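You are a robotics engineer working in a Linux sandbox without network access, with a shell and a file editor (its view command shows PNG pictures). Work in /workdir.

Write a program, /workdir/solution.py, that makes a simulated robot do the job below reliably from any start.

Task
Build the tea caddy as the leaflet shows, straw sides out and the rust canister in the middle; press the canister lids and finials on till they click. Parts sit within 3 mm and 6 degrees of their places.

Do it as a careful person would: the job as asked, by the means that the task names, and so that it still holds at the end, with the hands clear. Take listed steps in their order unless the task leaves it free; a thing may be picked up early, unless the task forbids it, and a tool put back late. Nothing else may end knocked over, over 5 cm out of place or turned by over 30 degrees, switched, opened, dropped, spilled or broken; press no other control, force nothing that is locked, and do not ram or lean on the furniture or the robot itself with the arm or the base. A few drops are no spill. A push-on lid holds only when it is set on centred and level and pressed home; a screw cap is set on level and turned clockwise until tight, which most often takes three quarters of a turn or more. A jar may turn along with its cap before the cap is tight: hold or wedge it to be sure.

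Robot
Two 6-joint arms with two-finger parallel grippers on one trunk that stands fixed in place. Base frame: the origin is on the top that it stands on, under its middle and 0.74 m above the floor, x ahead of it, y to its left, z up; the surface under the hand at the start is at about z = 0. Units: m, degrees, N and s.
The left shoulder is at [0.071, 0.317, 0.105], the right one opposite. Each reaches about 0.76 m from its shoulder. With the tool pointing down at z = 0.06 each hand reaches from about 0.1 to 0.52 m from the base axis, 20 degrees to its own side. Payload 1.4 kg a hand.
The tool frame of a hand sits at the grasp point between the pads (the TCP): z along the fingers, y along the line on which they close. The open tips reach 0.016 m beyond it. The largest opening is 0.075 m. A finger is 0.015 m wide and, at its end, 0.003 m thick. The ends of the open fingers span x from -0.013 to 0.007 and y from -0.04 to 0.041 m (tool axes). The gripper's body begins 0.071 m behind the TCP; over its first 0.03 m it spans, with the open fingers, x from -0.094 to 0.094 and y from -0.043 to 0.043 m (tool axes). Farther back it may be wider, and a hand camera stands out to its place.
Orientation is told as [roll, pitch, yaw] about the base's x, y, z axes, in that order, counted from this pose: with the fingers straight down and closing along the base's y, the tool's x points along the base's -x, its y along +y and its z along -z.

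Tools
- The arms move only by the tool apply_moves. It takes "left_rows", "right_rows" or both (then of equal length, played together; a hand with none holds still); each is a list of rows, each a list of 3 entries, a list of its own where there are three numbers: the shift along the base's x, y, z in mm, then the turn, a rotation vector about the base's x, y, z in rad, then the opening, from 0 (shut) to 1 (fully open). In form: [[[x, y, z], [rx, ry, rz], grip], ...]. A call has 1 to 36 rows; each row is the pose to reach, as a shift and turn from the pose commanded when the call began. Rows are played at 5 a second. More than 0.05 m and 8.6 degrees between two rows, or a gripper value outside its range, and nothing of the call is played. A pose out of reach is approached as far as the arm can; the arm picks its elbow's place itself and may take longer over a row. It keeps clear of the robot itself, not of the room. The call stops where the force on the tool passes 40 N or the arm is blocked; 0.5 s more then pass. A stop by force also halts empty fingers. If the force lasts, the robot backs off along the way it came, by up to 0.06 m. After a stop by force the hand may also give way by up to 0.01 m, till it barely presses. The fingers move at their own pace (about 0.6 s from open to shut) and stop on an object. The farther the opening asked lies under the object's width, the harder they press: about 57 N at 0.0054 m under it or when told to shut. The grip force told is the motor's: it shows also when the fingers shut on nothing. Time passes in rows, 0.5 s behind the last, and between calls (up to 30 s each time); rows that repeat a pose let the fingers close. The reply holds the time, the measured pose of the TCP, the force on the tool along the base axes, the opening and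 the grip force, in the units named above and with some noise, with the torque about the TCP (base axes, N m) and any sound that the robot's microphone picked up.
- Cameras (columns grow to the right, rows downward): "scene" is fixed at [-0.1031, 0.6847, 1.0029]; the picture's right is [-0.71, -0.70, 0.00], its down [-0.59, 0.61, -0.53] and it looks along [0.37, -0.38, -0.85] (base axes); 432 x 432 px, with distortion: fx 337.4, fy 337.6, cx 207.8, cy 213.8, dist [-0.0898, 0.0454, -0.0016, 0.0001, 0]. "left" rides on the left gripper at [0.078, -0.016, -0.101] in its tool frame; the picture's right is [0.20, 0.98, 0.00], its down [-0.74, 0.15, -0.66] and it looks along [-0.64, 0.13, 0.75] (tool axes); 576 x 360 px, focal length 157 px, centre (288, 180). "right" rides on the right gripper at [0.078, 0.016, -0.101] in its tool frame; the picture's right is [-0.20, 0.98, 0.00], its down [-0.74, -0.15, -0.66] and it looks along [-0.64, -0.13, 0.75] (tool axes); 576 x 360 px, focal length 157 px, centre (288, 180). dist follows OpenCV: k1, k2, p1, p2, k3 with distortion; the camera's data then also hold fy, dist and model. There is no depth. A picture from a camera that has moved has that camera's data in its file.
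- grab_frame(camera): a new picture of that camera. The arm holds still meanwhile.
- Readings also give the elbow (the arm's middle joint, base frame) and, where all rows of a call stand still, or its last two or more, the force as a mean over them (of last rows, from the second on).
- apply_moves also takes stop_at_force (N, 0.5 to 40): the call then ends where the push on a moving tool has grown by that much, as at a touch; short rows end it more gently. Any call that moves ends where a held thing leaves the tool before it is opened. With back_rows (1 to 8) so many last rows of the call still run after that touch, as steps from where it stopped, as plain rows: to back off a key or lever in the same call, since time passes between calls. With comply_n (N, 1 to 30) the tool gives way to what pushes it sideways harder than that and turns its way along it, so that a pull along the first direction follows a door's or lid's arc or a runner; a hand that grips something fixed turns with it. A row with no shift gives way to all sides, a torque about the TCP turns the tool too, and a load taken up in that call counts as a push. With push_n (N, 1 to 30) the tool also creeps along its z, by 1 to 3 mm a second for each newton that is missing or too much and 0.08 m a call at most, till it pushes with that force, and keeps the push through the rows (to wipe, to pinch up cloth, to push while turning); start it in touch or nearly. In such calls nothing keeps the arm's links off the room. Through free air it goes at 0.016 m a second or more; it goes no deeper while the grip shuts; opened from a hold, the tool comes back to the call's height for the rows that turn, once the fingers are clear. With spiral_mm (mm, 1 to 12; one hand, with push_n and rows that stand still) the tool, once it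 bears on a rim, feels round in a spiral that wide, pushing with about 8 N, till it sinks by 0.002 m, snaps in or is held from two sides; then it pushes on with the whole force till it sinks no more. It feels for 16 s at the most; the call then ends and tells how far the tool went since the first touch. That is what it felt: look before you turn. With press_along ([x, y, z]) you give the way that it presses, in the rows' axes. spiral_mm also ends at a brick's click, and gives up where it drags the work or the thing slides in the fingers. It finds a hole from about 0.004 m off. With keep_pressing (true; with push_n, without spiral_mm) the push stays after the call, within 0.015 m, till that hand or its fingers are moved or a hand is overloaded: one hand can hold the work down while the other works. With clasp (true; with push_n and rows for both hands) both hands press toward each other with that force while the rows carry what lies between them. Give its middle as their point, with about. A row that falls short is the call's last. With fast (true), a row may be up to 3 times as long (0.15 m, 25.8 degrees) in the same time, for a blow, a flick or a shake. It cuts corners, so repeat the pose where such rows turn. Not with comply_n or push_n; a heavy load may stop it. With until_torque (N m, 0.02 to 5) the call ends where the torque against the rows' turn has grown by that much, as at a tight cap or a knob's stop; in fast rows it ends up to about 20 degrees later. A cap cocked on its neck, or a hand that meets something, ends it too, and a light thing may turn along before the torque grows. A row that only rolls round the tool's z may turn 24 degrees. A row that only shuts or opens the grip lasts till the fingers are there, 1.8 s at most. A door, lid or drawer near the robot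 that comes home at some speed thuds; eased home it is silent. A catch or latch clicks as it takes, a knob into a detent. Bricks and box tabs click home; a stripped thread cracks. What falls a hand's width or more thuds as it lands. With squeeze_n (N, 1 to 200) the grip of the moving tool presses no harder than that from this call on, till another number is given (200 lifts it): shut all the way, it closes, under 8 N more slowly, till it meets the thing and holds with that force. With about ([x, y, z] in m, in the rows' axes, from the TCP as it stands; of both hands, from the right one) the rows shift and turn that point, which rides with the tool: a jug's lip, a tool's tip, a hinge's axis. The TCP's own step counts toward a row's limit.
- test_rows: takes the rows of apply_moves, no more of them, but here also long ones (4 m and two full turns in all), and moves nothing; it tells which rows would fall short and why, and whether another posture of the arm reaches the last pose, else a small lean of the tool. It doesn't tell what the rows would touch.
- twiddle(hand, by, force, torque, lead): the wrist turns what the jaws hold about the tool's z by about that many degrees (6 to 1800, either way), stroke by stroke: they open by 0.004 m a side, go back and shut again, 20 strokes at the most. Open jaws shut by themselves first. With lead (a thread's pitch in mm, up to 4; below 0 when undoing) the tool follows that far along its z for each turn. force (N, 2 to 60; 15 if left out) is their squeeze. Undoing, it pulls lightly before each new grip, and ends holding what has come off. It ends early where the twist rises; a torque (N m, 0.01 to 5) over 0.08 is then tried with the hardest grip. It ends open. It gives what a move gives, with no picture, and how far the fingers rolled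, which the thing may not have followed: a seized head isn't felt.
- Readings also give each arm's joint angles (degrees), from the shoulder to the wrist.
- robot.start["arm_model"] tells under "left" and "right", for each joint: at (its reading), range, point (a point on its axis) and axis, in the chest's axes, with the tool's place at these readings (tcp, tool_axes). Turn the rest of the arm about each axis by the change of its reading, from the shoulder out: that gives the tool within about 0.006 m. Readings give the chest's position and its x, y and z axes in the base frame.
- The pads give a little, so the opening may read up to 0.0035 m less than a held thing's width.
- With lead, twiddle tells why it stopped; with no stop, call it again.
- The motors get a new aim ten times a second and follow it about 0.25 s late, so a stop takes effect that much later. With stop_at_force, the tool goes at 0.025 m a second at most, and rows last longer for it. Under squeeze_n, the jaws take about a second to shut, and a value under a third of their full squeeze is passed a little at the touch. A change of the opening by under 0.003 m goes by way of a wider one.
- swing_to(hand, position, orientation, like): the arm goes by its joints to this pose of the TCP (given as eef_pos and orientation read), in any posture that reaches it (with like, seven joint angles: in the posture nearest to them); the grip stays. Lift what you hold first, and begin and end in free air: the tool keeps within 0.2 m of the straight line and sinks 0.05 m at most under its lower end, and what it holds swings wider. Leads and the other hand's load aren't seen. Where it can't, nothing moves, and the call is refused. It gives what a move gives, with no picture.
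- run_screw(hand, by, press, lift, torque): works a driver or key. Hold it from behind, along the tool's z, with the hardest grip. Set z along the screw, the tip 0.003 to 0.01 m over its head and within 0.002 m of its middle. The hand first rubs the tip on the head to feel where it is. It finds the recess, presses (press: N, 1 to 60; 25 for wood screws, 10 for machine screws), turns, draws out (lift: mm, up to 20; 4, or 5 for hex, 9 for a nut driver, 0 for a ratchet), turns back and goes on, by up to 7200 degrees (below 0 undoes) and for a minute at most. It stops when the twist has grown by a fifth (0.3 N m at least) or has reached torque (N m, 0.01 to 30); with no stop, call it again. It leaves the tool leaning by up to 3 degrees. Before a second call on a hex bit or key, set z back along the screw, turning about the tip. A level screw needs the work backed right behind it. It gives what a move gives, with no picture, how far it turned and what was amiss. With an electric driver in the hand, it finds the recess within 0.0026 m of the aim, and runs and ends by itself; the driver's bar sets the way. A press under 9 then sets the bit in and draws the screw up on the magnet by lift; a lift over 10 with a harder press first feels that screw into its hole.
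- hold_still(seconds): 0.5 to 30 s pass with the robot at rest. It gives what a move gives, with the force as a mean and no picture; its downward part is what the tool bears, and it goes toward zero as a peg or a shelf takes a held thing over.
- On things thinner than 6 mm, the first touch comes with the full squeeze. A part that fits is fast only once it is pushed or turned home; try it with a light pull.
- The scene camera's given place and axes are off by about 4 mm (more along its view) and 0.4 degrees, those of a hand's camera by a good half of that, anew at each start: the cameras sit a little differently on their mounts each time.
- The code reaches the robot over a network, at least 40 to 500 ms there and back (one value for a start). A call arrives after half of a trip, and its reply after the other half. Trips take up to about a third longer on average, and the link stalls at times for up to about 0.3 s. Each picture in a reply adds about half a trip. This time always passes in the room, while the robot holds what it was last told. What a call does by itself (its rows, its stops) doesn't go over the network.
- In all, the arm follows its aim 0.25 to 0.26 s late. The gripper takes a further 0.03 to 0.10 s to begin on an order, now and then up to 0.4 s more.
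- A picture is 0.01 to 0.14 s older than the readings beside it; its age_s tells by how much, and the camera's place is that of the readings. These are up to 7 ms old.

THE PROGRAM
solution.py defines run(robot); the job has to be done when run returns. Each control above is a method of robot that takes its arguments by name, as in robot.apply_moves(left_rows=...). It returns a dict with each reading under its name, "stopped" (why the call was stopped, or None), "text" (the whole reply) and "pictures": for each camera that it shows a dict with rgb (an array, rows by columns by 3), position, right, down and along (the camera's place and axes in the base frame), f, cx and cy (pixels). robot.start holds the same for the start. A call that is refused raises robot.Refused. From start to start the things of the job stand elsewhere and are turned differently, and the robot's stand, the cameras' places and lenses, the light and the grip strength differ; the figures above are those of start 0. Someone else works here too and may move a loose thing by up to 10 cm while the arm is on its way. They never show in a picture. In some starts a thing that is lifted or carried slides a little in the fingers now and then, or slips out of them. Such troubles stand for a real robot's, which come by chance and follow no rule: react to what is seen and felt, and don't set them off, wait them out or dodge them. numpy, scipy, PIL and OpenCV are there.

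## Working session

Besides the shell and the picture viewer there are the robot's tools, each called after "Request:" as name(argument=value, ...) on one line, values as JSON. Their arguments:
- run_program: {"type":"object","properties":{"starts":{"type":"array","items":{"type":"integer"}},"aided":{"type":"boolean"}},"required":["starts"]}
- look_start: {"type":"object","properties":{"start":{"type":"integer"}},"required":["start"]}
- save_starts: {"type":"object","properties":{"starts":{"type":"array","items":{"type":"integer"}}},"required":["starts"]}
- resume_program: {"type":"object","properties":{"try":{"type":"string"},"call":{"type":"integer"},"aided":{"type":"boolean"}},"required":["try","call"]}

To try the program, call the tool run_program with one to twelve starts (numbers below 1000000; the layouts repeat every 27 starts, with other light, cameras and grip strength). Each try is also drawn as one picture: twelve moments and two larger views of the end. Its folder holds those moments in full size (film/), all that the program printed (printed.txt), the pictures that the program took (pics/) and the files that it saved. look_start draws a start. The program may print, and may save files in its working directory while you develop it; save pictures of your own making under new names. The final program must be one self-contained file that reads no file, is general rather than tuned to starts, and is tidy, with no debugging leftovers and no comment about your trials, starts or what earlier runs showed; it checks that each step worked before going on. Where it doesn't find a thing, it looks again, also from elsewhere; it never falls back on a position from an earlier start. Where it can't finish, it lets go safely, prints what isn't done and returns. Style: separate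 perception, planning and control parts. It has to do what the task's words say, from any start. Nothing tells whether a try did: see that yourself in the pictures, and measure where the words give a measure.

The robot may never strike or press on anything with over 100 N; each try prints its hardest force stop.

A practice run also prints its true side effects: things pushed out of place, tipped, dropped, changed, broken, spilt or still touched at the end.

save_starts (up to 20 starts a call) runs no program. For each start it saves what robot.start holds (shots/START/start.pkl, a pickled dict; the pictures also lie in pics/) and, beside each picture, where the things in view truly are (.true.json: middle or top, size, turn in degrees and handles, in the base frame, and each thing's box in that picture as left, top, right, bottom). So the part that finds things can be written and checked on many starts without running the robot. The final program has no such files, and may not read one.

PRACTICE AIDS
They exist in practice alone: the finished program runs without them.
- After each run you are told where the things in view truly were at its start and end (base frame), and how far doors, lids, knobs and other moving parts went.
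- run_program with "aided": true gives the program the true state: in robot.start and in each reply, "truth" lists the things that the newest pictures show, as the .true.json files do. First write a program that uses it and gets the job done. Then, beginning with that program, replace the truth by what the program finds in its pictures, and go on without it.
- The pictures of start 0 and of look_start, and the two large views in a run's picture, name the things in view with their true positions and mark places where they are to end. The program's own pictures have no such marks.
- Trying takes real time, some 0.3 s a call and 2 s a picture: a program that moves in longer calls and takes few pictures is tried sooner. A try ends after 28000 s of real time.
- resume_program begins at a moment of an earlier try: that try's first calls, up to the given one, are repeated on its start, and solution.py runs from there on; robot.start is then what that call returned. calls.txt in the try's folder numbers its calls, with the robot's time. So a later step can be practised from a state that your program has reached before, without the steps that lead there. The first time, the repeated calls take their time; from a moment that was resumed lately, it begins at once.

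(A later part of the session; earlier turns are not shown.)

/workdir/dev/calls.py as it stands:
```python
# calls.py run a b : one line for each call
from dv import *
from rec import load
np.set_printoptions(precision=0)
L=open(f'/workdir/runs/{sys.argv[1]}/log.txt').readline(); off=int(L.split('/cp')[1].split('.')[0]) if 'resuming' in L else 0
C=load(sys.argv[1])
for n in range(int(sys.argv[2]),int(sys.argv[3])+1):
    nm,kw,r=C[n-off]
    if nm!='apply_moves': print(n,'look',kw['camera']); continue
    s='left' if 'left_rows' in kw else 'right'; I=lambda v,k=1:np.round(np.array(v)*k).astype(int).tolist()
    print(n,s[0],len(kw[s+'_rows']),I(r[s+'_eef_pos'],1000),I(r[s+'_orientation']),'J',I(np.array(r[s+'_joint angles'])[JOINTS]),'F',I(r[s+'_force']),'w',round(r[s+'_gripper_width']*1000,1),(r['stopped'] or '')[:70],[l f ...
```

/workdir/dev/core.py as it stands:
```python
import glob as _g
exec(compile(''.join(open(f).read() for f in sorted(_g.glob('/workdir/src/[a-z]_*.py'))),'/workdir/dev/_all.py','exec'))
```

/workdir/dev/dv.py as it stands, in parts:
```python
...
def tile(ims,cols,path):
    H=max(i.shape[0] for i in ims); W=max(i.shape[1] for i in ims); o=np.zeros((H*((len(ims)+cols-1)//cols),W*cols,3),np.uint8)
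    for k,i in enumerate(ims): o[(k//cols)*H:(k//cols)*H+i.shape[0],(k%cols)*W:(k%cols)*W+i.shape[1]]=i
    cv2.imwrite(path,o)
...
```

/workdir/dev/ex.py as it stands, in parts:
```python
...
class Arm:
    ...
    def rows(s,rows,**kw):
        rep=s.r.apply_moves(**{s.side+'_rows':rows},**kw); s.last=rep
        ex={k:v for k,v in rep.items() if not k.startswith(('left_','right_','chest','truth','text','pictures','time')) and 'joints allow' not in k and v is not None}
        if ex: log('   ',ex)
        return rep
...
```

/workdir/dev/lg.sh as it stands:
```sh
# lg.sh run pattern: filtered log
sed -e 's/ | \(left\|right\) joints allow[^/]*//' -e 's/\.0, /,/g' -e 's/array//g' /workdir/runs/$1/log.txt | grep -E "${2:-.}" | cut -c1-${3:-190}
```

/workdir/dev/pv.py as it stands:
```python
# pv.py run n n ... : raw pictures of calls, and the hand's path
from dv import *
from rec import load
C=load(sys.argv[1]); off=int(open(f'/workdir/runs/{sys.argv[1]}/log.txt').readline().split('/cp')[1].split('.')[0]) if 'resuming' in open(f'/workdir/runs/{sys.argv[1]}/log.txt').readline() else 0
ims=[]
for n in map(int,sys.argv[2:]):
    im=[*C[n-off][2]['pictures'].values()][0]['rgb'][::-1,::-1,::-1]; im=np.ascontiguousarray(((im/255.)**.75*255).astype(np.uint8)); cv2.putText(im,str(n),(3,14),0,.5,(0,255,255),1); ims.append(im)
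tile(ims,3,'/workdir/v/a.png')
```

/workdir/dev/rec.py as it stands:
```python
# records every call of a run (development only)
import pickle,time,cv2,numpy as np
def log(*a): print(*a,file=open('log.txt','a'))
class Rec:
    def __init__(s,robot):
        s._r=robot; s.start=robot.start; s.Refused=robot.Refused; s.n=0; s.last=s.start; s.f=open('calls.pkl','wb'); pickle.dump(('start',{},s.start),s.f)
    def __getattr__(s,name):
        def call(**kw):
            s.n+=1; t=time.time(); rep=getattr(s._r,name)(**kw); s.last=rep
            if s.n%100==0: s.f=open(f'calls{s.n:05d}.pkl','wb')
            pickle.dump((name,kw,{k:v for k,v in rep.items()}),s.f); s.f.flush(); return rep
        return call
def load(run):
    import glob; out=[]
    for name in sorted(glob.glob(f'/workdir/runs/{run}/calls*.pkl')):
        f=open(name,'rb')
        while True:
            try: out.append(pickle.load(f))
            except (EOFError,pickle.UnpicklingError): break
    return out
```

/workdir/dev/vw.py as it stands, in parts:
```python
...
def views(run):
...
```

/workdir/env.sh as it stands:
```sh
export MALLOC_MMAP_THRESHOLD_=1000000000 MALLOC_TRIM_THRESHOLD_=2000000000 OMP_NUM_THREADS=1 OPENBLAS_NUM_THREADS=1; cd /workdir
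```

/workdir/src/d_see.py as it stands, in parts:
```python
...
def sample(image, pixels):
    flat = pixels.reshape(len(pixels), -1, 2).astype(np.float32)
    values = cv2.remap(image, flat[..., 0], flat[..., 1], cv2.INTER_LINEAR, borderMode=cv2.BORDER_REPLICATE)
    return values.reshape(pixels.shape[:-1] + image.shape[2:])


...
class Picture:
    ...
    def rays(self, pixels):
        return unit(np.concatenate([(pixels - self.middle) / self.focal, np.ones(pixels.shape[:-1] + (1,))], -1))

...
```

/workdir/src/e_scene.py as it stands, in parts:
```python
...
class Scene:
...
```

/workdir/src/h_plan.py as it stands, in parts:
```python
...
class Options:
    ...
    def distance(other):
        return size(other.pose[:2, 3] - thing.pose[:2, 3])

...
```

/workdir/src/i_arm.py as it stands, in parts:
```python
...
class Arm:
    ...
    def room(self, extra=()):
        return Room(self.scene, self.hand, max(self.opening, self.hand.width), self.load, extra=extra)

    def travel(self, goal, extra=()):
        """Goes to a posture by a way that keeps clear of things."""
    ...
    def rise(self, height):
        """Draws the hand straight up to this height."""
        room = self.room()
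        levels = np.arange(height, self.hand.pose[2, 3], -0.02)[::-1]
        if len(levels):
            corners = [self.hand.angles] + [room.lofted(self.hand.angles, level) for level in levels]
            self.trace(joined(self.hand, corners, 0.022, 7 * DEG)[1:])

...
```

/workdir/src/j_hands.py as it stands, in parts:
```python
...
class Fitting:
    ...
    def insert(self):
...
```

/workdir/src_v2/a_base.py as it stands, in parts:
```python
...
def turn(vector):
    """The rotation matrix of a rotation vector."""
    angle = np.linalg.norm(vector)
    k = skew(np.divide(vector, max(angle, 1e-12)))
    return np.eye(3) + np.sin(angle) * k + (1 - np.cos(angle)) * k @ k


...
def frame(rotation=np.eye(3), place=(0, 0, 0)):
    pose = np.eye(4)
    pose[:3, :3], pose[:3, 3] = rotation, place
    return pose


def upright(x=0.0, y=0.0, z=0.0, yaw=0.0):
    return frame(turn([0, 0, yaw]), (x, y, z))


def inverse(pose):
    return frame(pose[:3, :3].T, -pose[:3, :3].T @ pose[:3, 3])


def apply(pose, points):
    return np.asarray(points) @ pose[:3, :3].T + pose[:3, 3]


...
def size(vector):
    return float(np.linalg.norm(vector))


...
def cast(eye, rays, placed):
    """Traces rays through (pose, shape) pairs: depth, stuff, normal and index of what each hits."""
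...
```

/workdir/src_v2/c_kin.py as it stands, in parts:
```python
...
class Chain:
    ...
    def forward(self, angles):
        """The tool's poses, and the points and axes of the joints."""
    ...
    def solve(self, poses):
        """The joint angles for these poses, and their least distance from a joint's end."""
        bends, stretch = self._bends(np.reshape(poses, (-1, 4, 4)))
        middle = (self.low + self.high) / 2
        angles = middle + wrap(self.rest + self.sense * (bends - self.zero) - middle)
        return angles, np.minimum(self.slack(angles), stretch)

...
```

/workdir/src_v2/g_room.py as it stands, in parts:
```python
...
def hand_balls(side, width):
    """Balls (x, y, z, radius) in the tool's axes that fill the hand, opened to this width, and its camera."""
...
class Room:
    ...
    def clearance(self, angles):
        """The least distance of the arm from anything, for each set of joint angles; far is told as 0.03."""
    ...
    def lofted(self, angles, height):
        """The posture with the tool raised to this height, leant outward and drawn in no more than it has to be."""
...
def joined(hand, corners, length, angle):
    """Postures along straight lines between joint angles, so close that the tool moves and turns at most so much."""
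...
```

```bash
cd /workdir; . ./env.sh; bash dev/lg.sh 019_start56 . 200 | head -22;  bash dev/lg.sh 019_start56 'TROUBLE|found|halted|shifted' 200 | head -20; python dev/pv.py 019_start56 30 32 34 36 38 40; cat dev/sv.py
```

```text
26 recoloured
26 recoloured
26 found 23
== checkpoint 26 t=68 cpu=63 real=187
move ('left', 'teal canister', ([337,593,  0.0]), 'to', ([229,181, 18.0]), '', 'cost 0.0 lean 0')
30 above     err [0.0 0.0 0.0 0.0 0.0 0.0] F [ 0 -2 -1] w 54.8 seen True 0.77/0.78/1/n131
32 take      err [ 0.9 -0.1  2.4 -0.3  0.2 -0.1] F [0 0 0] w 54.8 seen True 0.76/0.65/1/n132
34 shifted? teal canister False
34 shifted? teal canister False
34 TROUBLE the teal canister is not where it was
41 found again teal canister at [337.4 593.3  -0.3] from [337.4 593.0]
== checkpoint 41 t=134 cpu=70 real=263
move ('left', 'teal canister', ([337,594, -0.0]), 'to', ([229,180, 18.0]), '', 'cost 0.0 lean 0')
44 above     err [0.0 0.0 0.0 0.0 0.0 0.0] F [-2 -1  0] w 54.8 seen True 0.80/0.83/1/n125
46 take      err [-0.9 -0.7 -0.1  0.2 -0.2 -0.1] F [-2 -1  0] w 54.8 seen True 0.76/0.59/1/n136
48 take0     err [ 1.3  1.5  2.8  0.1 -0.1  0.0] F [0 0 1] w 54.8 seen True 0.46/0.38/0/n163
51 gripped   err [ 0.3  0.1 -0.6  0.0 -0.1  0.1] F [-2 -3  0] w 39.8
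54 lifted    err [0.0 0.0 0.0 0.0 0.0 0.0] F [ 0  1 -1] w 39.8 seen True 0.61/0.44/1/n164 in [-0.0  0.1 27.3] sd [0.5 0.4 0.5] pl None
56 above     err [0.0 0.0 0.0 0.0 0.0 0.0] F [ 2 -1  0] w 39.8 seen True 0.85/0.71/1/n158 in [-0.3  0.1 27.9] sd [0.3 0.3 0.5] pl True
59 entry     err [-1.5  0.1 -0.1  0.1  0.0 -0.1] F [ 3 -2  2] w 39.8 seen True 0.62/0.40/0/n155 in [-0.2  0.1 27.7] sd [0.3 0.2 0.5] pl True
61 entry2    err [ 0.1  0.1 -0.1  0.1  0.0  0.0] F [ 0 -1 -1] w 39.8
62 down 2.9  err [ 0.1  0.3 -3.4 -0.2 -0.3  0.1] F [ 1 -2  3] w 39.8
26 found 23
34 shifted? teal canister False
34 shifted? teal canister False
34 TROUBLE the teal canister is not where it was
41 found again teal canister at [337.4 593.3  -0.3] from [337.4 593.0]
96 shifted? golden canister False
96 shifted? golden canister False
96 TROUBLE the golden canister is not where it was
103 found again golden canister at [511.0 602.8   0.1] from [561.3 563.2]
528 shifted? plinth False
528 shifted? plinth False
528 TROUBLE the plinth is not where it was
535 found again plinth at [231.3 227.4   0.7] from [231.1 227.5]
540 shifted? plinth False
540 shifted? plinth False
540 TROUBLE the plinth is not where it was
547 found again plinth at [231.7 228.4   0.0] from [231.0 227.5]
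549 shifted? plinth False
549 shifted? plinth False
549 TROUBLE the plinth is not where it was
# sv.py run : replay of the first 12 views, per-picture fits
from rp import *
run=sys.argv[1]; job=surveyed(run); sc=job.scene
def rep(tag):
    print(tag,{s:(h.values[:6]/DEG).round(1) for s,h in sc.hands.items()})
for side,posture in VIEWS:
    job.pictures+=job.view_from(job.arms[side],0)
    print(side,[(t.kind.name,t.seen,{k:round(float(v),2) for k,v in getattr(t,'last',{}).items()}) for t in sc.things])
    if len(job.pictures)==4: job.take_bearings(); rep('bearings')
job.refit(); rep('refit')
job.find(LARGE); print([t.kind.name for t in sc.things]); rep('large')
ims=[]
for p in job.pictures:
    sc.follow(p.hand,p.reading); ims.append(overlay(sc,p,1))
tile(ims,3,'/workdir/v/a.png')Traceback (most recent call last):
  File "/workdir/dev/pv.py", line 7, in <module>
    im=[*C[n-off][2]['pictures'].values()][0]['rgb'][::-1,::-1,::-1]; im=np.ascontiguousarray(((im/255.)**.75*255).astype(np.uint8)); cv2.putText(im,str(n),(3,14),0,.5,(0,255,255),1); ims.append(im)
       ~~~~~~~~~~~~~~~~~~~~~~~~~~~~~~~~~~~^^^
IndexError: list index out of range
```

View /workdir/v/a.png

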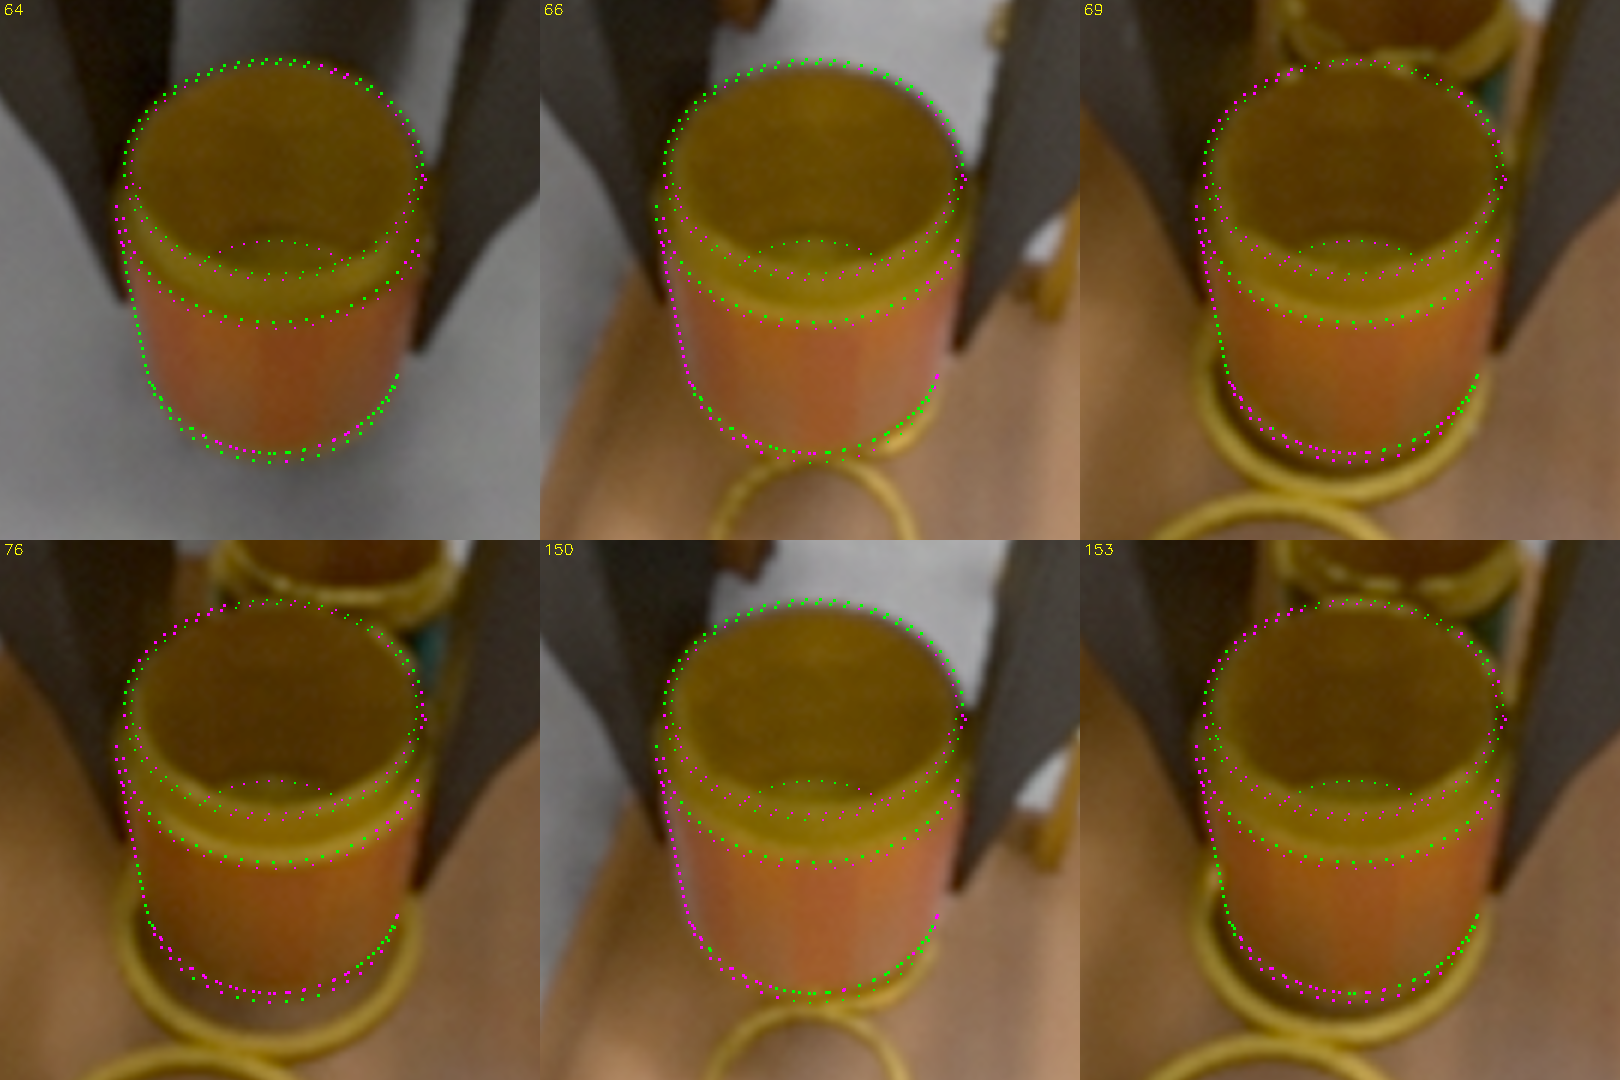

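```bash
cd /workdir; . ./env.sh; cat > dev/t21.py <<'E'
from vw import *
import re
g=np.stack(np.meshgrid(np.arange(2,576,3.),np.arange(2,360,3.)),-1); rng=np.random.default_rng(0); rows=[]
def bare(p,placed,idx):
    own=cast(p.camera[:3,3],p.rays(g).reshape(-1,3)@p.camera[:3,:3].T,placed)[3]; m=np.isin(own,idx)
    t=np.linalg.norm(sample(p.tint,g).reshape(-1,3)[m,:2],axis=1); return m.sum(),[(t<th).mean() if m.any() else 0 for th in (.1,.15)]
for run in sys.argv[1:]:
    for p in views(run):
        if p.tag not in('above','entry','take','take0') or (run=='019_start32' and 70<p.n<540): continue
        pl=next(i for i,t in enumerate(p.things) if t[0] is PLINTHS); P=p.things[pl][1]
        if p.held is not None:
            if size(p.hp[:2,3]-P[:2,3])>.11: continue
            idx=[i for i,t in enumerate(p.things) if i!=p.held and (abs(apply(inverse(P),t[1][:3,3])[:2])<(.1,.07)).all()]; name='pile/'+p.things[p.held][0].name
        else:
            i=min(range(len(p.things)),key=lambda i:size(apply(p.things[i][1],p.things[i][0].shape.centre)[:2]-p.hp[:2,3])-.05*(p.things[i][0] is COLLARS)+(p.things[i][0] in(RACKS,PLINTHS))); idx=[i]; name=p.things[i][0].name
            if 'panel' in name: idx=[i for i,t in enumerate(p.things) if t[0] is RACKS or ('panel' in t[0].name and t[1][2,3]<.01)]; name='rack'
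        n,b=bare(p,p.placed,idx); r=[n,*b]
        for d in (.02,.07):
            a=rng.uniform(0,7); S=upright(d*np.cos(a),d*np.sin(a)); r+=bare(p,[(S@q if i in idx else q,s) for i,(q,s) in enumerate(p.placed)],idx)[1]
        rows.append((run,p.n,name,*r))
pickle.dump(rows,open('/tmp/t21_%s.pkl'%sys.argv[1],'wb'))
E
(python dev/t21.py 019_start32 013_start0 013_start3 019_start45 & python dev/t21.py 019_start50 019_start56 013_start1 013_start4; wait); python - <<'E'
import pickle,numpy as np
np.set_printoptions(precision=2,suppress=True,linewidth=200)
R=pickle.load(open('/tmp/t21_019_start32.pkl','rb'))+pickle.load(open('/tmp/t21_019_start50.pkl','rb'))
for k in sorted({r[2] for r in R}):
    a=np.array([r[3:] for r in R if r[2]==k])
    print(f'{k:22s} n={len(a):3d} px {a[:,0].min():5.0f}',*[f'| true {np.percentile(a[:,i],[50,90,100])} 2cm {np.percentile(a[:,i+2],[10,50])} 7cm {np.percentile(a[:,i+4],[0,10,50])}' for i in (1,2)])
E
```

```text
canister lid           n= 79 px    76 | true [0.   0.02 0.06] 2cm [0.19 0.47] 7cm [0.   0.32 1.  ] | true [0.   0.05 0.09] 2cm [0.27 0.49] 7cm [0.   0.67 1.  ]
collar                 n= 10 px   413 | true [0.   0.   0.01] 2cm [0.22 0.28] 7cm [0.   0.   0.58] | true [0.   0.01 0.01] 2cm [0.24 0.3 ] 7cm [0.   0.   0.63]
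finial                 n= 15 px     0 | true [0. 0. 0.] 2cm [0.43 1.  ] 7cm [0. 0. 1.] | true [0. 0. 0.] 2cm [0.59 1.  ] 7cm [0. 0. 1.]
golden canister        n= 25 px    92 | true [0. 0. 0.] 2cm [0.01 0.35] 7cm [0.02 0.42 1.  ] | true [0.   0.   0.01] 2cm [0.03 0.37] 7cm [0.15 0.6  1.  ]
pile/canister lid      n= 24 px   978 | true [0. 0. 0.] 2cm [0.05 0.14] 7cm [0.09 0.13 0.27] | true [0. 0. 0.] 2cm [0.05 0.16] 7cm [0.1  0.13 0.3 ]
pile/collar            n=  3 px  1343 | true [0. 0. 0.] 2cm [0.03 0.03] 7cm [0.09 0.1  0.14] | true [0.01 0.01 0.01] 2cm [0.03 0.04] 7cm [0.1  0.11 0.14]
pile/finial            n=  5 px   913 | true [0. 0. 0.] 2cm [0.01 0.04] 7cm [0.21 0.27 0.42] | true [0.   0.01 0.01] 2cm [0.01 0.05] 7cm [0.25 0.29 0.45]
pile/golden canister   n= 16 px   925 | true [0. 0. 0.] 2cm [0.08 0.15] 7cm [0.15 0.16 0.38] | true [0.   0.   0.01] 2cm [0.08 0.15] 7cm [0.16 0.17 0.4 ]
pile/long panel        n=  8 px  1787 | true [0. 0. 0.] 2cm [0.07 0.11] 7cm [0.14 0.19 0.39] | true [0.   0.04 0.04] 2cm [0.09 0.12] 7cm [0.17 0.21 0.42]
pile/post              n= 20 px   956 | true [0.   0.   0.01] 2cm [0.05 0.12] 7cm [0.12 0.21 0.37] | true [0.   0.01 0.02] 2cm [0.06 0.13] 7cm [0.15 0.21 0.38]
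pile/rust canister     n= 38 px  1601 | true [0. 0. 0.] 2cm [0.06 0.14] 7cm [0.11 0.17 0.36] | true [0. 0. 0.] 2cm [0.07 0.15] 7cm [0.11 0.19 0.37]
pile/short panel       n=  9 px  1162 | true [0. 0. 0.] 2cm [0.05 0.13] 7cm [0.2  0.22 0.41] | true [0.   0.05 0.05] 2cm [0.06 0.18] 7cm [0.2  0.24 0.44]
pile/sunburst lid      n=  1 px  1784 | true [0. 0. 0.] 2cm [0.19 0.19] 7cm [0.62 0.62 0.62] | true [0. 0. 0.] 2cm [0.2 0.2] 7cm [0.62 0.62 0.62]
pile/teal canister     n= 16 px   991 | true [0. 0. 0.] 2cm [0.07 0.14] 7cm [0.11 0.19 0.33] | true [0. 0. 0.] 2cm [0.08 0.14] 7cm [0.11 0.24 0.34]
post                   n= 47 px    91 | true [0.   0.   0.01] 2cm [0.08 0.35] 7cm [0.   0.24 0.84] | true [0.   0.01 0.04] 2cm [0.14 0.39] 7cm [0.   0.31 0.91]
rack                   n= 24 px   634 | true [0.   0.01 0.02] 2cm [0.1  0.14] 7cm [0.27 0.34 0.64] | true [0.01 0.01 0.02] 2cm [0.12 0.16] 7cm [0.3  0.41 0.66]
rust canister          n= 36 px   117 | true [0.   0.   0.01] 2cm [0.04 0.3 ] 7cm [0.   0.03 0.74] | true [0.   0.01 0.01] 2cm [0.06 0.34] 7cm [0.03 0.12 0.79]
sunburst lid           n=  3 px  1148 | true [0.   0.01 0.01] 2cm [0.07 0.15] 7cm [0.56 0.6  0.76] | true [0.01 0.01 0.01] 2cm [0.09 0.18] 7cm [0.6  0.63 0.77]
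teal canister          n= 30 px   106 | true [0.   0.01 0.02] 2cm [0.11 0.35] 7cm [0.02 0.18 0.86] | true [0.   0.01 0.02] 2cm [0.15 0.41] 7cm [0.03 0.36 0.96]
```

```bash
cd /workdir; . ./env.sh; bash dev/lg.sh 019_start45 'TROUBLE|found|halted|shifted|^move' 250; bash dev/lg.sh 019_start32 . 230 | tail -42; grep -l "meet the robot" runs/*/log.txt
```

```text
24 found 23
move ('left', 'post', ([593,388, -0.0]), 'to', ([320,340,  0.0]), 'relay', 'cost 12.2 lean 25')
move ('left', 'teal canister', ([721,445, -0.0]), 'to', ([320,440,  0.0]), 'relay', 'cost 12.2 lean 50')
63 TROUBLE out of the left arm's reach
move ('left', 'teal canister', ([324,441,  1.0]), 'to', ([314,165, 18.0]), '', 'cost 1.0 lean 0')
move ('left', 'rust canister', ([674,532,  0.0]), 'to', ([320,440,  0.0]), 'relay', 'cost 9.4 lean 50')
move ('left', 'rust canister', ([321,441, -0.0]), 'to', ([348,196, 18.0]), '', 'cost 0.0 lean 0')
move ('left', 'golden canister', ([637,320,  0.0]), 'to', ([383,227, 18.0]), '', 'cost 5.2 lean 30')
move ('left', 'canister lid', ([  23,-155,  -0.0]), 'to', ([313,164, 55.0]), '', 'cost 0.5 lean 5')
189 halted None , approached as far as the arm can: row 3 (row 3: the arm would meet the robot's body; short by 0.006 m and 0.0 degrees)
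191 halted None , approached as far as the arm can: row 1 (row 1: the arm would meet the robot's body; short by 0.011 m and 1.0 degrees)
192 halted None , approached as far as the arm can: row 1 (row 1: the arm would meet the robot's body; short by 0.011 m and 1.0 degrees)
193 halted None , approached as far as the arm can: row 1 (row 1: the arm would meet the robot's body; short by 0.011 m and 1.0 degrees)
194 halted None , approached as far as the arm can: row 1 (row 1: the arm would meet the robot's body; short by 0.011 m and 1.0 degrees)
195 halted None , approached as far as the arm can: row 1 (row 1: the arm would meet the robot's body; short by 0.014 m and 1.0 degrees)
195 TROUBLE the left arm was stopped
move ('left', 'canister lid', ([ 222,-162,  -0.0]), 'to', ([313,165, 55.0]), '', 'cost 1.5 lean 5')
195 TROUBLE no clear way for the left arm
move ('left', 'canister lid', ([  22,-157,  -0.0]), 'to', ([313,165, 55.0]), '', 'cost 2.8 lean 15')
199 halted None , approached as far as the arm can: row 3 (row 3: the arm would meet the robot's body; short by 0.009 m and 1.0 degrees)
201 halted None , approached as far as the arm can: row 1 (row 1: the arm would meet the robot's body; short by 0.018 m and 2.0 degrees)
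202 halted None , approached as far as the arm can: row 1 (row 1: the arm would meet the robot's body; short by 0.018 m and 1.0 degrees)
203 halted None , approached as far as the arm can: row 1 (row 1: the arm would meet the robot's body; short by 0.018 m and 1.0 degrees)
204 halted None , approached as far as the arm can: row 1 (row 1: the arm would meet the robot's body; short by 0.017 m and 2.0 degrees)
205 halted None , approached as far as the arm can: row 1 (row 1: the arm would meet the robot's body; short by 0.01 m and 0.0 degrees)
205 TROUBLE the left arm was stopped
move ('left', 'canister lid', ([  22,-157,  -0.0]), 'to', ([313,165, 55.0]), '', 'cost 2.1 lean 5')
212 halted None , approached as far as the arm can: row 1 (row 1: the arm would meet the robot's body; short by 0.009 m and 0.0 degrees)
212 TROUBLE the left arm was stopped
move ('left', 'canister lid', ([ 222,-162,  -1.0]), 'to', ([383,227, 55.0]), '', 'cost 2.5 lean 15')
213 halted None , approached as far as the arm can: row 14 (row 14: the arm can't take that pose from this posture; short by 0.012 m and 3.0 degre
213 TROUBLE the left arm was stopped on its way
move ('left', 'canister lid', ([ 222,-162,  -1.0]), 'to', ([313,165, 55.0]), '', 'cost 5.0 lean 5')
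230 TROUBLE the canister lid is not where it was
231 halted None , approached as far as the arm can: row 7 (row 7: joint 4 at its end (1 is at the shoulder); short by 0.005 m and 0.0 degrees)
239 found again canister lid at [ 222.0 -162.2   -0.5] from [ 221.9 -161.9]
move ('right', 'canister lid', ([  22,-157,  -0.0]), 'to', ([313,165, 55.0]), '', 'cost 5.1 lean 25')
240 TROUBLE no clear way for the right arm
871 down 56.3 err [ 0.3  0.3 -7.4 -0.0 -0.1 -0.0] F [-1  1 -2] w 23.3
872 down 3    err [ 0.7 -0.3  6.2 -0.1 -0.3 -0.1] F [-1  0  3] w 23.3
873 down -2   err [ 0.7  0.0 -0.9  0.0 -0.2  0.2] F [0 1 4] w 23.3
874 press 0   err [ 0.7  0.0 -0.8  0.0 -0.2  0.2] F [ 1 -1  2] w 23.3
875 seated    err [ 1.2 -0.2 -0.9  0.0 -0.3  0.1] F [ 1 -1  2] w 23.3 seen False 0.29/0.17/0/n66 in [21.2 -0.1 39.4] sd [0.7 0.2 0.4] pl True miss post
876 opened    err [0.0 0.0 0.0 0.0 0.0 0.0] F [-1  1 -1] w 31.0
878 left      err [0.0 0.0 0.0 0.0 0.0 0.0] F [ 0  0 -2] w 31.0 seen False 0.39/0.30/4/n51 miss post
878 off seat [-1.3 -0.0 -0.9 -0.1  0.3  0.1]
== checkpoint 878 t=1320 cpu=284 real=3008
move ('left', 'post', ([104,403, 12.0]), 'to', ([305, 86, 12.0]), 'relay', 'cost 33.0 lean 90')
881 above     err [0.0 0.0 0.0 0.0 0.0 0.0] F [0 0 1] w 38.4 seen True 0.92/0.96/4/n102 miss short panel
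883 take      err [ 1.2  0.3  1.2 -0.2  0.2 -0.1] F [ 0 -1  1] w 38.4 seen True 0.99/0.83/4/n150 miss short panel
884 halted None , approached as far as the arm can: row 5 (row 5: the arm would meet the robot's body; short by 0.005 m and 0.0 degrees)
right_eef
885 take0     err [ 0.8  0.8  7.4 -0.4  0.3 -0.2] F [0 0 2] w 38.4 seen True 0.88/0.62/0/n170 miss short panel
886 halted None , approached as far as the arm can: row 1 (row 1: the arm would meet the robot's body; short by 0.008 m and 1.0 degrees)
right_eef
887 halted None , approached as far as the arm can: row 1 (row 1: the arm would meet the robot's body; short by 0.011 m and 1.0 degrees)
right_eef
888 halted None , approached as far as the arm can: row 1 (row 1: the arm would meet the robot's body; short by 0.009 m and 1.0 degrees)
right_eef
889 halted None , approached as far as the arm can: row 1 (row 1: the arm would meet the robot's body; short by 0.01 m and 0.0 degrees)
right_eef_
890 gripped   err [ 0.2  0.5  7.3 -0.4  0.3 -0.2] F [0 0 2] w 23.0
891 halted None , approached as far as the arm can: row 1 (row 1: the arm would meet the robot's body; short by 0.003 m and 0.0 degrees)
right_eef
893 lifted    err [0.0 0.0 0.0 0.0 0.0 0.0] F [ 0  0 -1] w 23.0 seen True 0.92/0.72/2/n129 in [47.5 -0.4 20.0] sd [0.4 0.3 0.7] pl None miss short panel
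895 above     err [0.0 0.0 0.0 0.0 0.0 0.0] F [-1  1  0] w 23.0 seen True 0.97/0.86/1/n131 in [47.3 -0.5 20.9] sd [0.3 0.3 0.9] pl None miss sunburst lid,teal canister
899 press 0   err [ 0.5  2.4 -0.0  0.0 -0.2  0.1] F [0 0 0] w 23.1
900 seated    err [ 0.7  2.3 -0.6 -0.1 -0.3  0.0] F [0 0 0] w 23.1 seen True 0.93/0.89/1/n129 in [47.2 -0.5 21.3] sd [0.3 0.2 0.8] pl None
901 opened    err [0.0 0.0 0.0 0.0 0.0 0.0] F [ 2 -2  1] w 31.0
903 left      err [0.0 0.0 0.0 0.0 0.0 0.0] F [-1  1 -1] w 30.9 seen True 0.92/0.80/14/n121 miss sunburst lid,teal canister
903 off seat [ 1.6 12.7 -5.8 -0.3 -1.0 -1.1]
== checkpoint 903 t=1387 cpu=318 real=3111
move ('right', 'post', ([313, 97, 10.0]), 'to', ([200,  0,  0.0]), 'relay', 'cost 8.7 lean 45')
907 above     err [0.0 0.0 0.0 0.0 0.0 0.0] F [-1 -1 -1] w 37.8 seen True 0.96/0.88/4/n134
909 take      err [-1.5 -0.2 -1.4 -0.5  0.1 -0.2] F [4 4 1] w 37.8 seen True 0.82/0.71/0/n112 miss post
911 shifted? post False
911 shifted? post False
911 TROUBLE the post is not where it was
GAVE UP dev guard
undone ['posts', 'panels', 'collar', 'finials', 'sunburst lid']
runs/019_start32/log.txt
runs/019_start45/log.txt
```

```bash
cd /workdir; . ./env.sh; python dev/calls.py 019_start45 183 192 | cut -c1-120; python dev/calls.py 019_start32 883 886 | cut -c1-120; ls runs/019_start45/film; python - <<'E'
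import sys; sys.path.insert(0,'dev')
from dv import *
import glob
fs=sorted(glob.glob('runs/019_start45/film/*.png')); print(cv2.imread(fs[0]).shape)
tile([cv2.imread(f) for f in (fs[0],fs[8],fs[9],fs[10])],2,'v/a.png')
from rec import load
C=load('019_start45'); print(C[189][2]['text']); print({k:v for k,v in C[0][2]['arm_model'].items() if k not in('left','right')}); print(C[0][2]['arm_model']['left'])
E
```

```text
183 l 1 [396, 211, 57] [-7, -32, 33] J [19, 2, 121, 30, 110, 46] F [-1, 0, 0] w 47.8  
184 l 5 [397, 211, 95] [-7, -32, 33] J [19, 0, 114, 40, 110, 46] F [0, 0, -2] w 47.8  
185 look left
186 l 22 [20, -175, 146] [-10, 8, 2] J [87, 40, 49, 82, 82, 90] F [0, 3, -2] w 47.8  
187 l 1 [19, -175, 145] [-10, 8, 3] J [87, 40, 49, 82, 82, 91] F [0, 5, -3] w 55.9  
188 look left
189 l 4 [16, -178, 78] [-5, 8, 3] J [87, 43, 58, 73, 82, 91] F [-1, 7, 0] w 55.9  
190 look left
191 l 2 [15, -178, 78] [-5, 8, 3] J [87, 43, 58, 73, 82, 91] F [0, 1, 2] w 55.9  
192 l 2 [15, -178, 78] [-5, 8, 3] J [87, 43, 58, 73, 82, 91] F [0, 2, 1] w 55.9  
883 look left
884 l 5 [146, 434, 34] [1, 1, 36] J [-52, -11, 136, 56, 91, -16] F [0, 0, 2] w 38.4  
885 look left
886 l 2 [146, 434, 34] [1, 1, 36] J [-52, -11, 136, 56, 91, -16] F [1, 0, 0] w 38.4  
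00_0s.png
01_25s.png
02_55s.png
03_103s.png
04_124s.png
05_149s.png
06_190s.png
07_229s.png
08_272s.png
09_320s.png
10_409s.png
11_455s.png
(400, 640, 3)
time: 346.4
left_eef_pos: [0.0161, -0.1777, 0.0785]
left_orientation: [-5.4, 8.1, 3.2]
left_force: [-1.1, 7.2, -0.1]
left_moment: [-0.04, -0.01, 0.04]
left_gripper_width: 0.0559
left_finger_force: 0.0
left_joint angles: [87.2, 43.0, 0.0, 58.2, 73.4, 82.0, 91.2]
left_elbow: [0.0705, 0.1005, 0.2975]
left hand out of reach, approached as far as the arm can: row 3 (row 3: the arm would meet the robot's body; short by 0.006 m and 0.0 degrees)
right_eef_pos: [0.2768, -0.3401, 0.2614]
right_orientation: [0.0, -34.4, -10.3]
right_force: [-0.6, 0.0, -0.3]
right_moment: [0.0, -0.03, 0.04]
right_gripper_width: 0.0752
right_finger_force: 0.1
right_joint angles: [-10.5, -24.4, 0.0, 94.7, 75.4, 89.9, -0.2]
right_elbow: [-0.028, -0.2838, 0.3467]
left joints allow a turn about the tool's z of: [20.0, 0.0]
chest position: [-0.0001, 0.0001, 0.1049]
chest axes: [[1.0, 0.0, 0.0], [0.0, 1.0, 0.0], [0.0, 0.0, 1.0]]
{}
{'at': [-61.49, 21.24, 0.0, 84.28, 73.15, 90.65, -61.28], 'range': [[-148.0, 173.0], [-88.0, 118.0], [0.0, 0.0], [2.0, 175.0], [-88.0, 88.0], [2.0, 178.0], [-118.0, 118.0]], 'point': [[0.06, 0.3, -0.0409], [0.0696, 0.3176, 0.0], [0.0696, 0.3176, 0.0], [0.1152, 0.4016, 0.2461], [0.2356, 0.6231, 0.2384], [0.2552, 0.6594, 0.1653], [0.2364, 0.6256, 0.1291]], 'axis': [[0.0, 0.0, -1.0], [-0.8787, 0.4774, 0.0], [0.0, 0.0, 0.0], [-0.8787, 0.4774, 0.0], [-0.8787, 0.4774, 0.0], [0.4773, 0.8785, 0.0233], [-0.0012, -0.0259, 0.9997]], 'slides': [False, False, False, False, False, False, False], 'tcp': [0.1926, 0.6288, -0.0019], 'tool_axes': [[-1.0, -0.0037, -0.0013], [-0.0037, 0.9997, 0.0259], [0.0012, 0.0259, -0.9997]]}
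```

View /workdir/v/a.png

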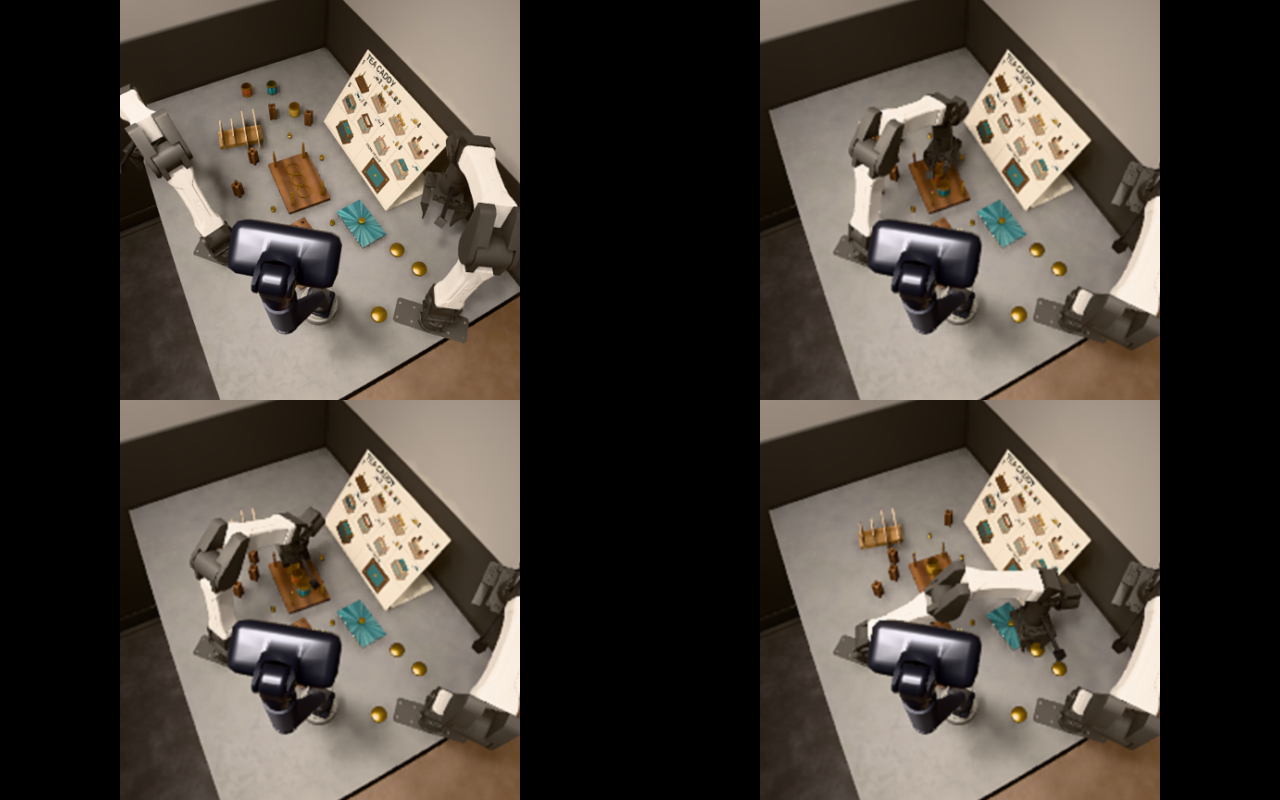

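```bash
cd /workdir; . ./env.sh; cat > dev/ko.py <<'E'
# maps the robot's own keep-out with test_rows
import core,pickle,time,numpy as np,tr
from core import *
def go(robot,N=700):
    core.trace=lambda *a:None
    class RR: n=0
    tr.R=RR; job=Job(robot); sc=job.scene; rng=np.random.default_rng(1); out=[]; t0=time.time()
    for arm in job.arms.values(): arm.rise(.2)
    for arm in job.arms.values(): arm.travel(np.array([-10,-25,95,75,90,0])*DEG)
    for side,arm in job.arms.items():
        h=arm.hand; other=sc.hands['left' if side=='right' else 'right']; room=arm.room(); k=0
        if side=='left': job.arms['right'].travel(PARKED[2])
        else: job.arms['left'].travel(PARKED[0])
        while k<N//2 and time.time()-t0<(600 if side=='left' else 1200):
            c=[h.chain.foot,np.zeros(2),other.chain.foot][rng.choice(3,p=[.45,.25,.3])]; a=rng.uniform(-2.2,2.2); p=c+rng.uniform(.09,.24)*np.array([np.cos(a),np.sin(a)])
            pose=frame(turn([0,0,rng.uniform(-4,4)])@turn([0,rng.normal()*.45,0])@FINGERS_DOWN,(*p,rng.uniform(.01,.05)))
            q,m=h.chain.solve(pose); q=q[0]
            if m[0]<3*DEG: continue
            cl=room.clearance(q)[0]
            if cl<-.012: continue
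            up=room.lofted(q,.2); mid=np.r_[np.clip(up[0],-60*DEG,60*DEG),h.angles[1:]]
            if abs(up-q).max()<1e-3: continue
            path=np.vstack([joined(h,[h.angles,mid,up],.15,25*DEG)[1:],joined(h,[up,q],.015,6*DEG)[1:]])
            if len(path)>36: continue
            start,*poses=h.chain.forward([arm.aim,*path])[0]
            rows=[[list(s[:3]/MM),list(s[3:]),.6] for s in (gap(start,x) for x in poses)]
            try: r=robot.test_rows(**{side+'_rows':rows})
            except robot.Refused as e: r=dict(text='REFUSED '+str(e))
            out.append((side,path,other.angles,r['text'])); k+=1
            if k<4: print(r['text'][:400],time.time()-t0)
    pickle.dump((robot.start,out),open('ko.pkl','wb')); print(len(out))
E
cp solution.py /tmp/runner.py; printf "import sys; sys.path.insert(0,'/workdir/dev')\nimport ko\ndef run(robot): ko.go(robot)\n" > solution.py; cat /tmp/runner.py
```

```text
import sys; sys.path.insert(0,'/workdir/dev'); import tr
def run(robot): tr.start(robot)
```

Request:
run_program(starts=[0])

```text
start 0: the program ran to its end; ended at 209 s after 706 calls; force stops 0; side effects: none; picture: runs/020_start0/film.png
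truly, at the start (base frame, m): caddy plinth middle [0.337, 0.208, 0.048], turned -24.0 degrees; teal tea canister middle [0.248, 0.655, 0.021], turned 79.0 degrees; rust tea canister middle [0.473, 0.558, 0.021], turned -1.0 degrees; golden tea canister middle [0.466, 0.636, 0.021], turned -29.0 degrees; grooved post middle [0.167, 0.587, 0.03], turned 61.0 degrees; grooved post middle [0.352, 0.724, 0.03], turned -54.0 degrees; grooved post middle [0.627, 0.568, 0.03], turned -30.0 degrees; grooved post middle [0.278, 0.373, 0.03], turned 7.0 degrees; short straw panel middle [0.199, 0.467, 0.035], turned -78.0 degrees; short straw panel middle [0.238, 0.476, 0.035], turned -78.0 degrees; long straw panel middle [0.277, 0.484, 0.035], turned -78.0 degrees; long straw panel middle [0.316, 0.492, 0.035], turned -78.0 degrees; caddy collar middle [0.302, -0.051, 0.005], turned -91.0 degrees; sunburst lid middle [0.45, -0.014, 0.016], turned -88.0 degrees; canister lid middle [0.328, -0.205, 0.006], turned 166.0 degrees; canister lid middle [0.57, -0.1, 0.006], turned -73.0 degrees
truly, at the end (base frame, m): caddy plinth middle [0.337, 0.208, 0.048], turned -24.0 degrees; teal tea canister middle [0.248, 0.655, 0.021], turned 79.0 degrees; rust tea canister middle [0.473, 0.558, 0.021], turned -1.0 degrees; golden tea canister middle [0.466, 0.636, 0.021], turned -29.0 degrees; grooved post middle [0.167, 0.587, 0.03], turned 61.0 degrees; grooved post middle [0.352, 0.724, 0.03], turned -54.0 degrees; grooved post middle [0.627, 0.568, 0.03], turned -30.0 degrees; grooved post middle [0.278, 0.373, 0.03], turned 7.0 degrees; short straw panel middle [0.199, 0.467, 0.035], turned -78.0 degrees; short straw panel middle [0.238, 0.476, 0.035], turned -78.0 degrees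; long straw panel middle [0.277, 0.484, 0.035], turned -78.0 degrees; long straw panel middle [0.316, 0.492, 0.035], turned -78.0 degrees; caddy collar middle [0.302, -0.051, 0.005], turned -91.0 degrees; sunburst lid middle [0.45, -0.014, 0.016], turned -88.0 degrees; canister lid middle [0.328, -0.205, 0.006], turned 166.0 degrees; canister lid middle [0.57, -0.1, 0.006], turned -73.0 degrees
left hand would fall short: row 7, 8, 9, 10, 11, 12, 13, 14, 15, 16, 17, 18, 19, 20 (row 7: the arm would meet the robot's body; short by 0.039 m and 16.0 degrees; another posture of the arm reaches the last pose) 7.777029275894165
left hand would fall short: row 15, 16, 17 (row 15: the arm would meet the robot's body; short by 0.01 m and 2.0 degrees; no clear posture reaches the last pose from here) 8.201634645462036
every row is in reach 8.54275631904602
every row is in reach 156.7032871246338
right hand would fall short: row 8, 9, 10, 11, 12, 13, 14, 15, 16, 17, 18, 19, 20, 21, 22, 23 (row 8: joint 4 at its end (1 is at the shoulder); short by 0.014 m and 233.0 degrees; no clear posture reaches the last pose from here; it does with the tool turned by [-5.0, -14.0, -2.0] degrees about the base axes) 157.4367868900299
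every row is in reach 157.73686504364014
700
```

```bash
cd /workdir; . ./env.sh; cp /tmp/runner.py solution.py; cat > dev/ko2.py <<'E'
from dv import *
import re,collections
start,out=pickle.load(open('/workdir/runs/020_start0/ko.pkl','rb')); sc=Scene(start)
S=[]; why=collections.Counter()
for side,path,oa,text in out:
    m=re.search(r'\(row (\d+): ([^;]*);',text); k=int(m.group(1))-1 if m else len(path); w=m.group(2) if m else 'ok'; why[w[:30]]+=1
    for i in range(max(0,k-6),k): S.append((side,path[i],oa,0))
    if 'body' in w: S.append((side,path[k],oa,1,k>0 and size(gap(*sc.hands[side].chain.forward(path[k-1:k+1])[0])[:3])))
print(why)
def seg(P,a,b):
    t=np.clip((P-a)@(b-a)/((b-a)@(b-a)),0,1); return np.linalg.norm(P-a-t[:,None]*(b-a),axis=1)
F=[]
for side,q,oa,y,*st in S:
    h=sc.hands[side]; o=sc.hands['left' if side=='right' else 'right']; T,J,_=h.chain.forward(q); T=T[0]; J=J[0]; B=hand_balls(side,.045); P=apply(T,B[:,:3]); r=B[:,3]
    L=np.vstack([np.linspace(J[1],J[2],5)[2:],np.linspace(J[2],J[3],6),J[4]]); Jo=o.chain.forward(oa)[1][0]
    d=lambda P,r,pose,shape:min((s.distance(apply(inverse(pose),P))-r).min() for s in shape.hull)
    f=[d(P,r,upright(*h.chain.foot),FOOT),(seg(P,J[1],J[2])-r).min(),d(P,r,np.eye(4),MAST),d(L,.04,np.eye(4),MAST),d(P,r,upright(*o.chain.foot),FOOT),(seg(P,Jo[1],Jo[2])-r).min(),(seg(L,Jo[1],Jo[2])-.04).min(),(seg(P,J[2],J[3])-r).min()]
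    F.append(f+[y,st[0] if st else 0,*T[:3,3],side=='left',*q])
F=np.array(F); np.save('/tmp/ko.npy',F); names='ownfoot ownupper mast linkmast otherfoot otherupper linkother ownfore'.split()
ok=F[F[:,8]==0]; bad=F[(F[:,8]==1)&(F[:,9]<.02)]
for i,n in enumerate(names): print(n,'ok min/1%',(np.percentile(ok[:,i],[0,.5,2])*1000).round())
print(len(bad)); np.set_printoptions(precision=0)
lo=np.percentile(ok[:,:8],0,axis=0); ex=(bad[:,:7]-lo[:7]); 
for i in range(7):
    b=bad[ex.argmin(1)==i]; print(names[i],len(b),np.sort(b[:,i]*1000)[::max(1,len(b)//12)],b[:,i].max()*1000 if len(b) else '')
E
python dev/ko2.py
```

```text
Counter({'ok': 472, "the arm would meet the robot's": 115, 'joint 4 at its end (1 is at th': 87, 'the arm would meet the other a': 20, 'joint 6 at its end (1 is at th': 5, 'joint 4, 6 at its end (1 is at': 1})
ownfoot ok min/1% [-7.  7. 17.]
ownupper ok min/1% [29. 40. 48.]
mast ok min/1% [-60. -21.  -1.]
linkmast ok min/1% [-66. -13.  -5.]
otherfoot ok min/1% [12. 26. 42.]
otherupper ok min/1% [48. 62. 78.]
linkother ok min/1% [56. 72. 94.]
ownfore ok min/1% [36. 36. 37.]
100
ownfoot 46 [-8. -2.  2.  9. 13. 14. 16. 18. 21. 22. 25. 28. 30. 34. 53. 65.] 64.7238549854226
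ownupper 37 [ 24.  33.  35.  38.  46.  55.  56.  58.  67.  69.  72.  77. 108.] 108.06284382625138
mast 6 [-20. -10.  -9.  -6.  -0.  33.] 32.66443410516546
linkmast 3 [-11.  -7.   5.] 4.596191874999017
otherfoot 2 [43. 43.] 43.28677993453908
otherupper 1 [69.] 68.96917821469304
linkother 5 [55. 56. 62. 73. 78.] 78.01609712061396
```

```bash
cd /workdir; . ./env.sh; cat > dev/ko3.py <<'E'
from dv import *
import re
start,out=pickle.load(open('/workdir/runs/020_start0/ko.pkl','rb')); sc=Scene(start)
S=[]
for side,path,oa,text in out:
    m=re.search(r'\(row (\d+): ([^;]*);',text); k=int(m.group(1))-1 if m else len(path); w=m.group(2) if m else 'ok'
    h=sc.hands[side]
    for i in range(max(0,k-3),k): S.append((side,path[i],0,oa))
    if ('body' in w or 'other' in w) and k>0 and size(gap(*h.chain.forward(path[k-1:k+1])[0])[:3])<.02: S.append((side,path[k],1+('other' in w),oa))
T=np.array([sc.hands[s].chain.forward(q)[0][0] for s,q,_,_ in S]); y=np.array([s[2] for s in S]); foot=np.array([sc.hands[s[0]].chain.foot for s in S]); left=np.array([s[0]=='left' for s in S])
pickle.dump((S,T,y,foot,left),open('/tmp/ko3.pkl','wb'))
img=np.full((900,1500,3),255,np.uint8)
for t,yy,f,l in sorted(zip(T,y,foot,left),key=lambda a:a[1]):
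    p=apply(t,(0,0,-.085)); c=[(200,200,200),(0,0,255),(255,0,0)][yy]; m=1 if l else -1
    cv2.circle(img,(int(450-p[1]*m*800),int(450-p[0]*1000)),3,c,-1)
    if yy:
        e=apply(t,(.04,0,-.085)); cv2.line(img,(int(450-p[1]*m*800),int(450-p[0]*1000)),(int(450-e[1]*m*800),int(450-e[0]*1000)),c,1)
    r=size(p[:2]-f)
    if r<.27: cv2.circle(img,(int(920+r*2000),int(850-p[2]*2500)),3,c,-1)
for c in ((.06,.3),(0,0),(.06,-.3)): cv2.circle(img,(int(450-c[1]*800),int(450-c[0]*1000)),8,(0,0,0),2)
cv2.imwrite('v/a.png',img)
E
python dev/ko3.py
```

```text
(no output)
```

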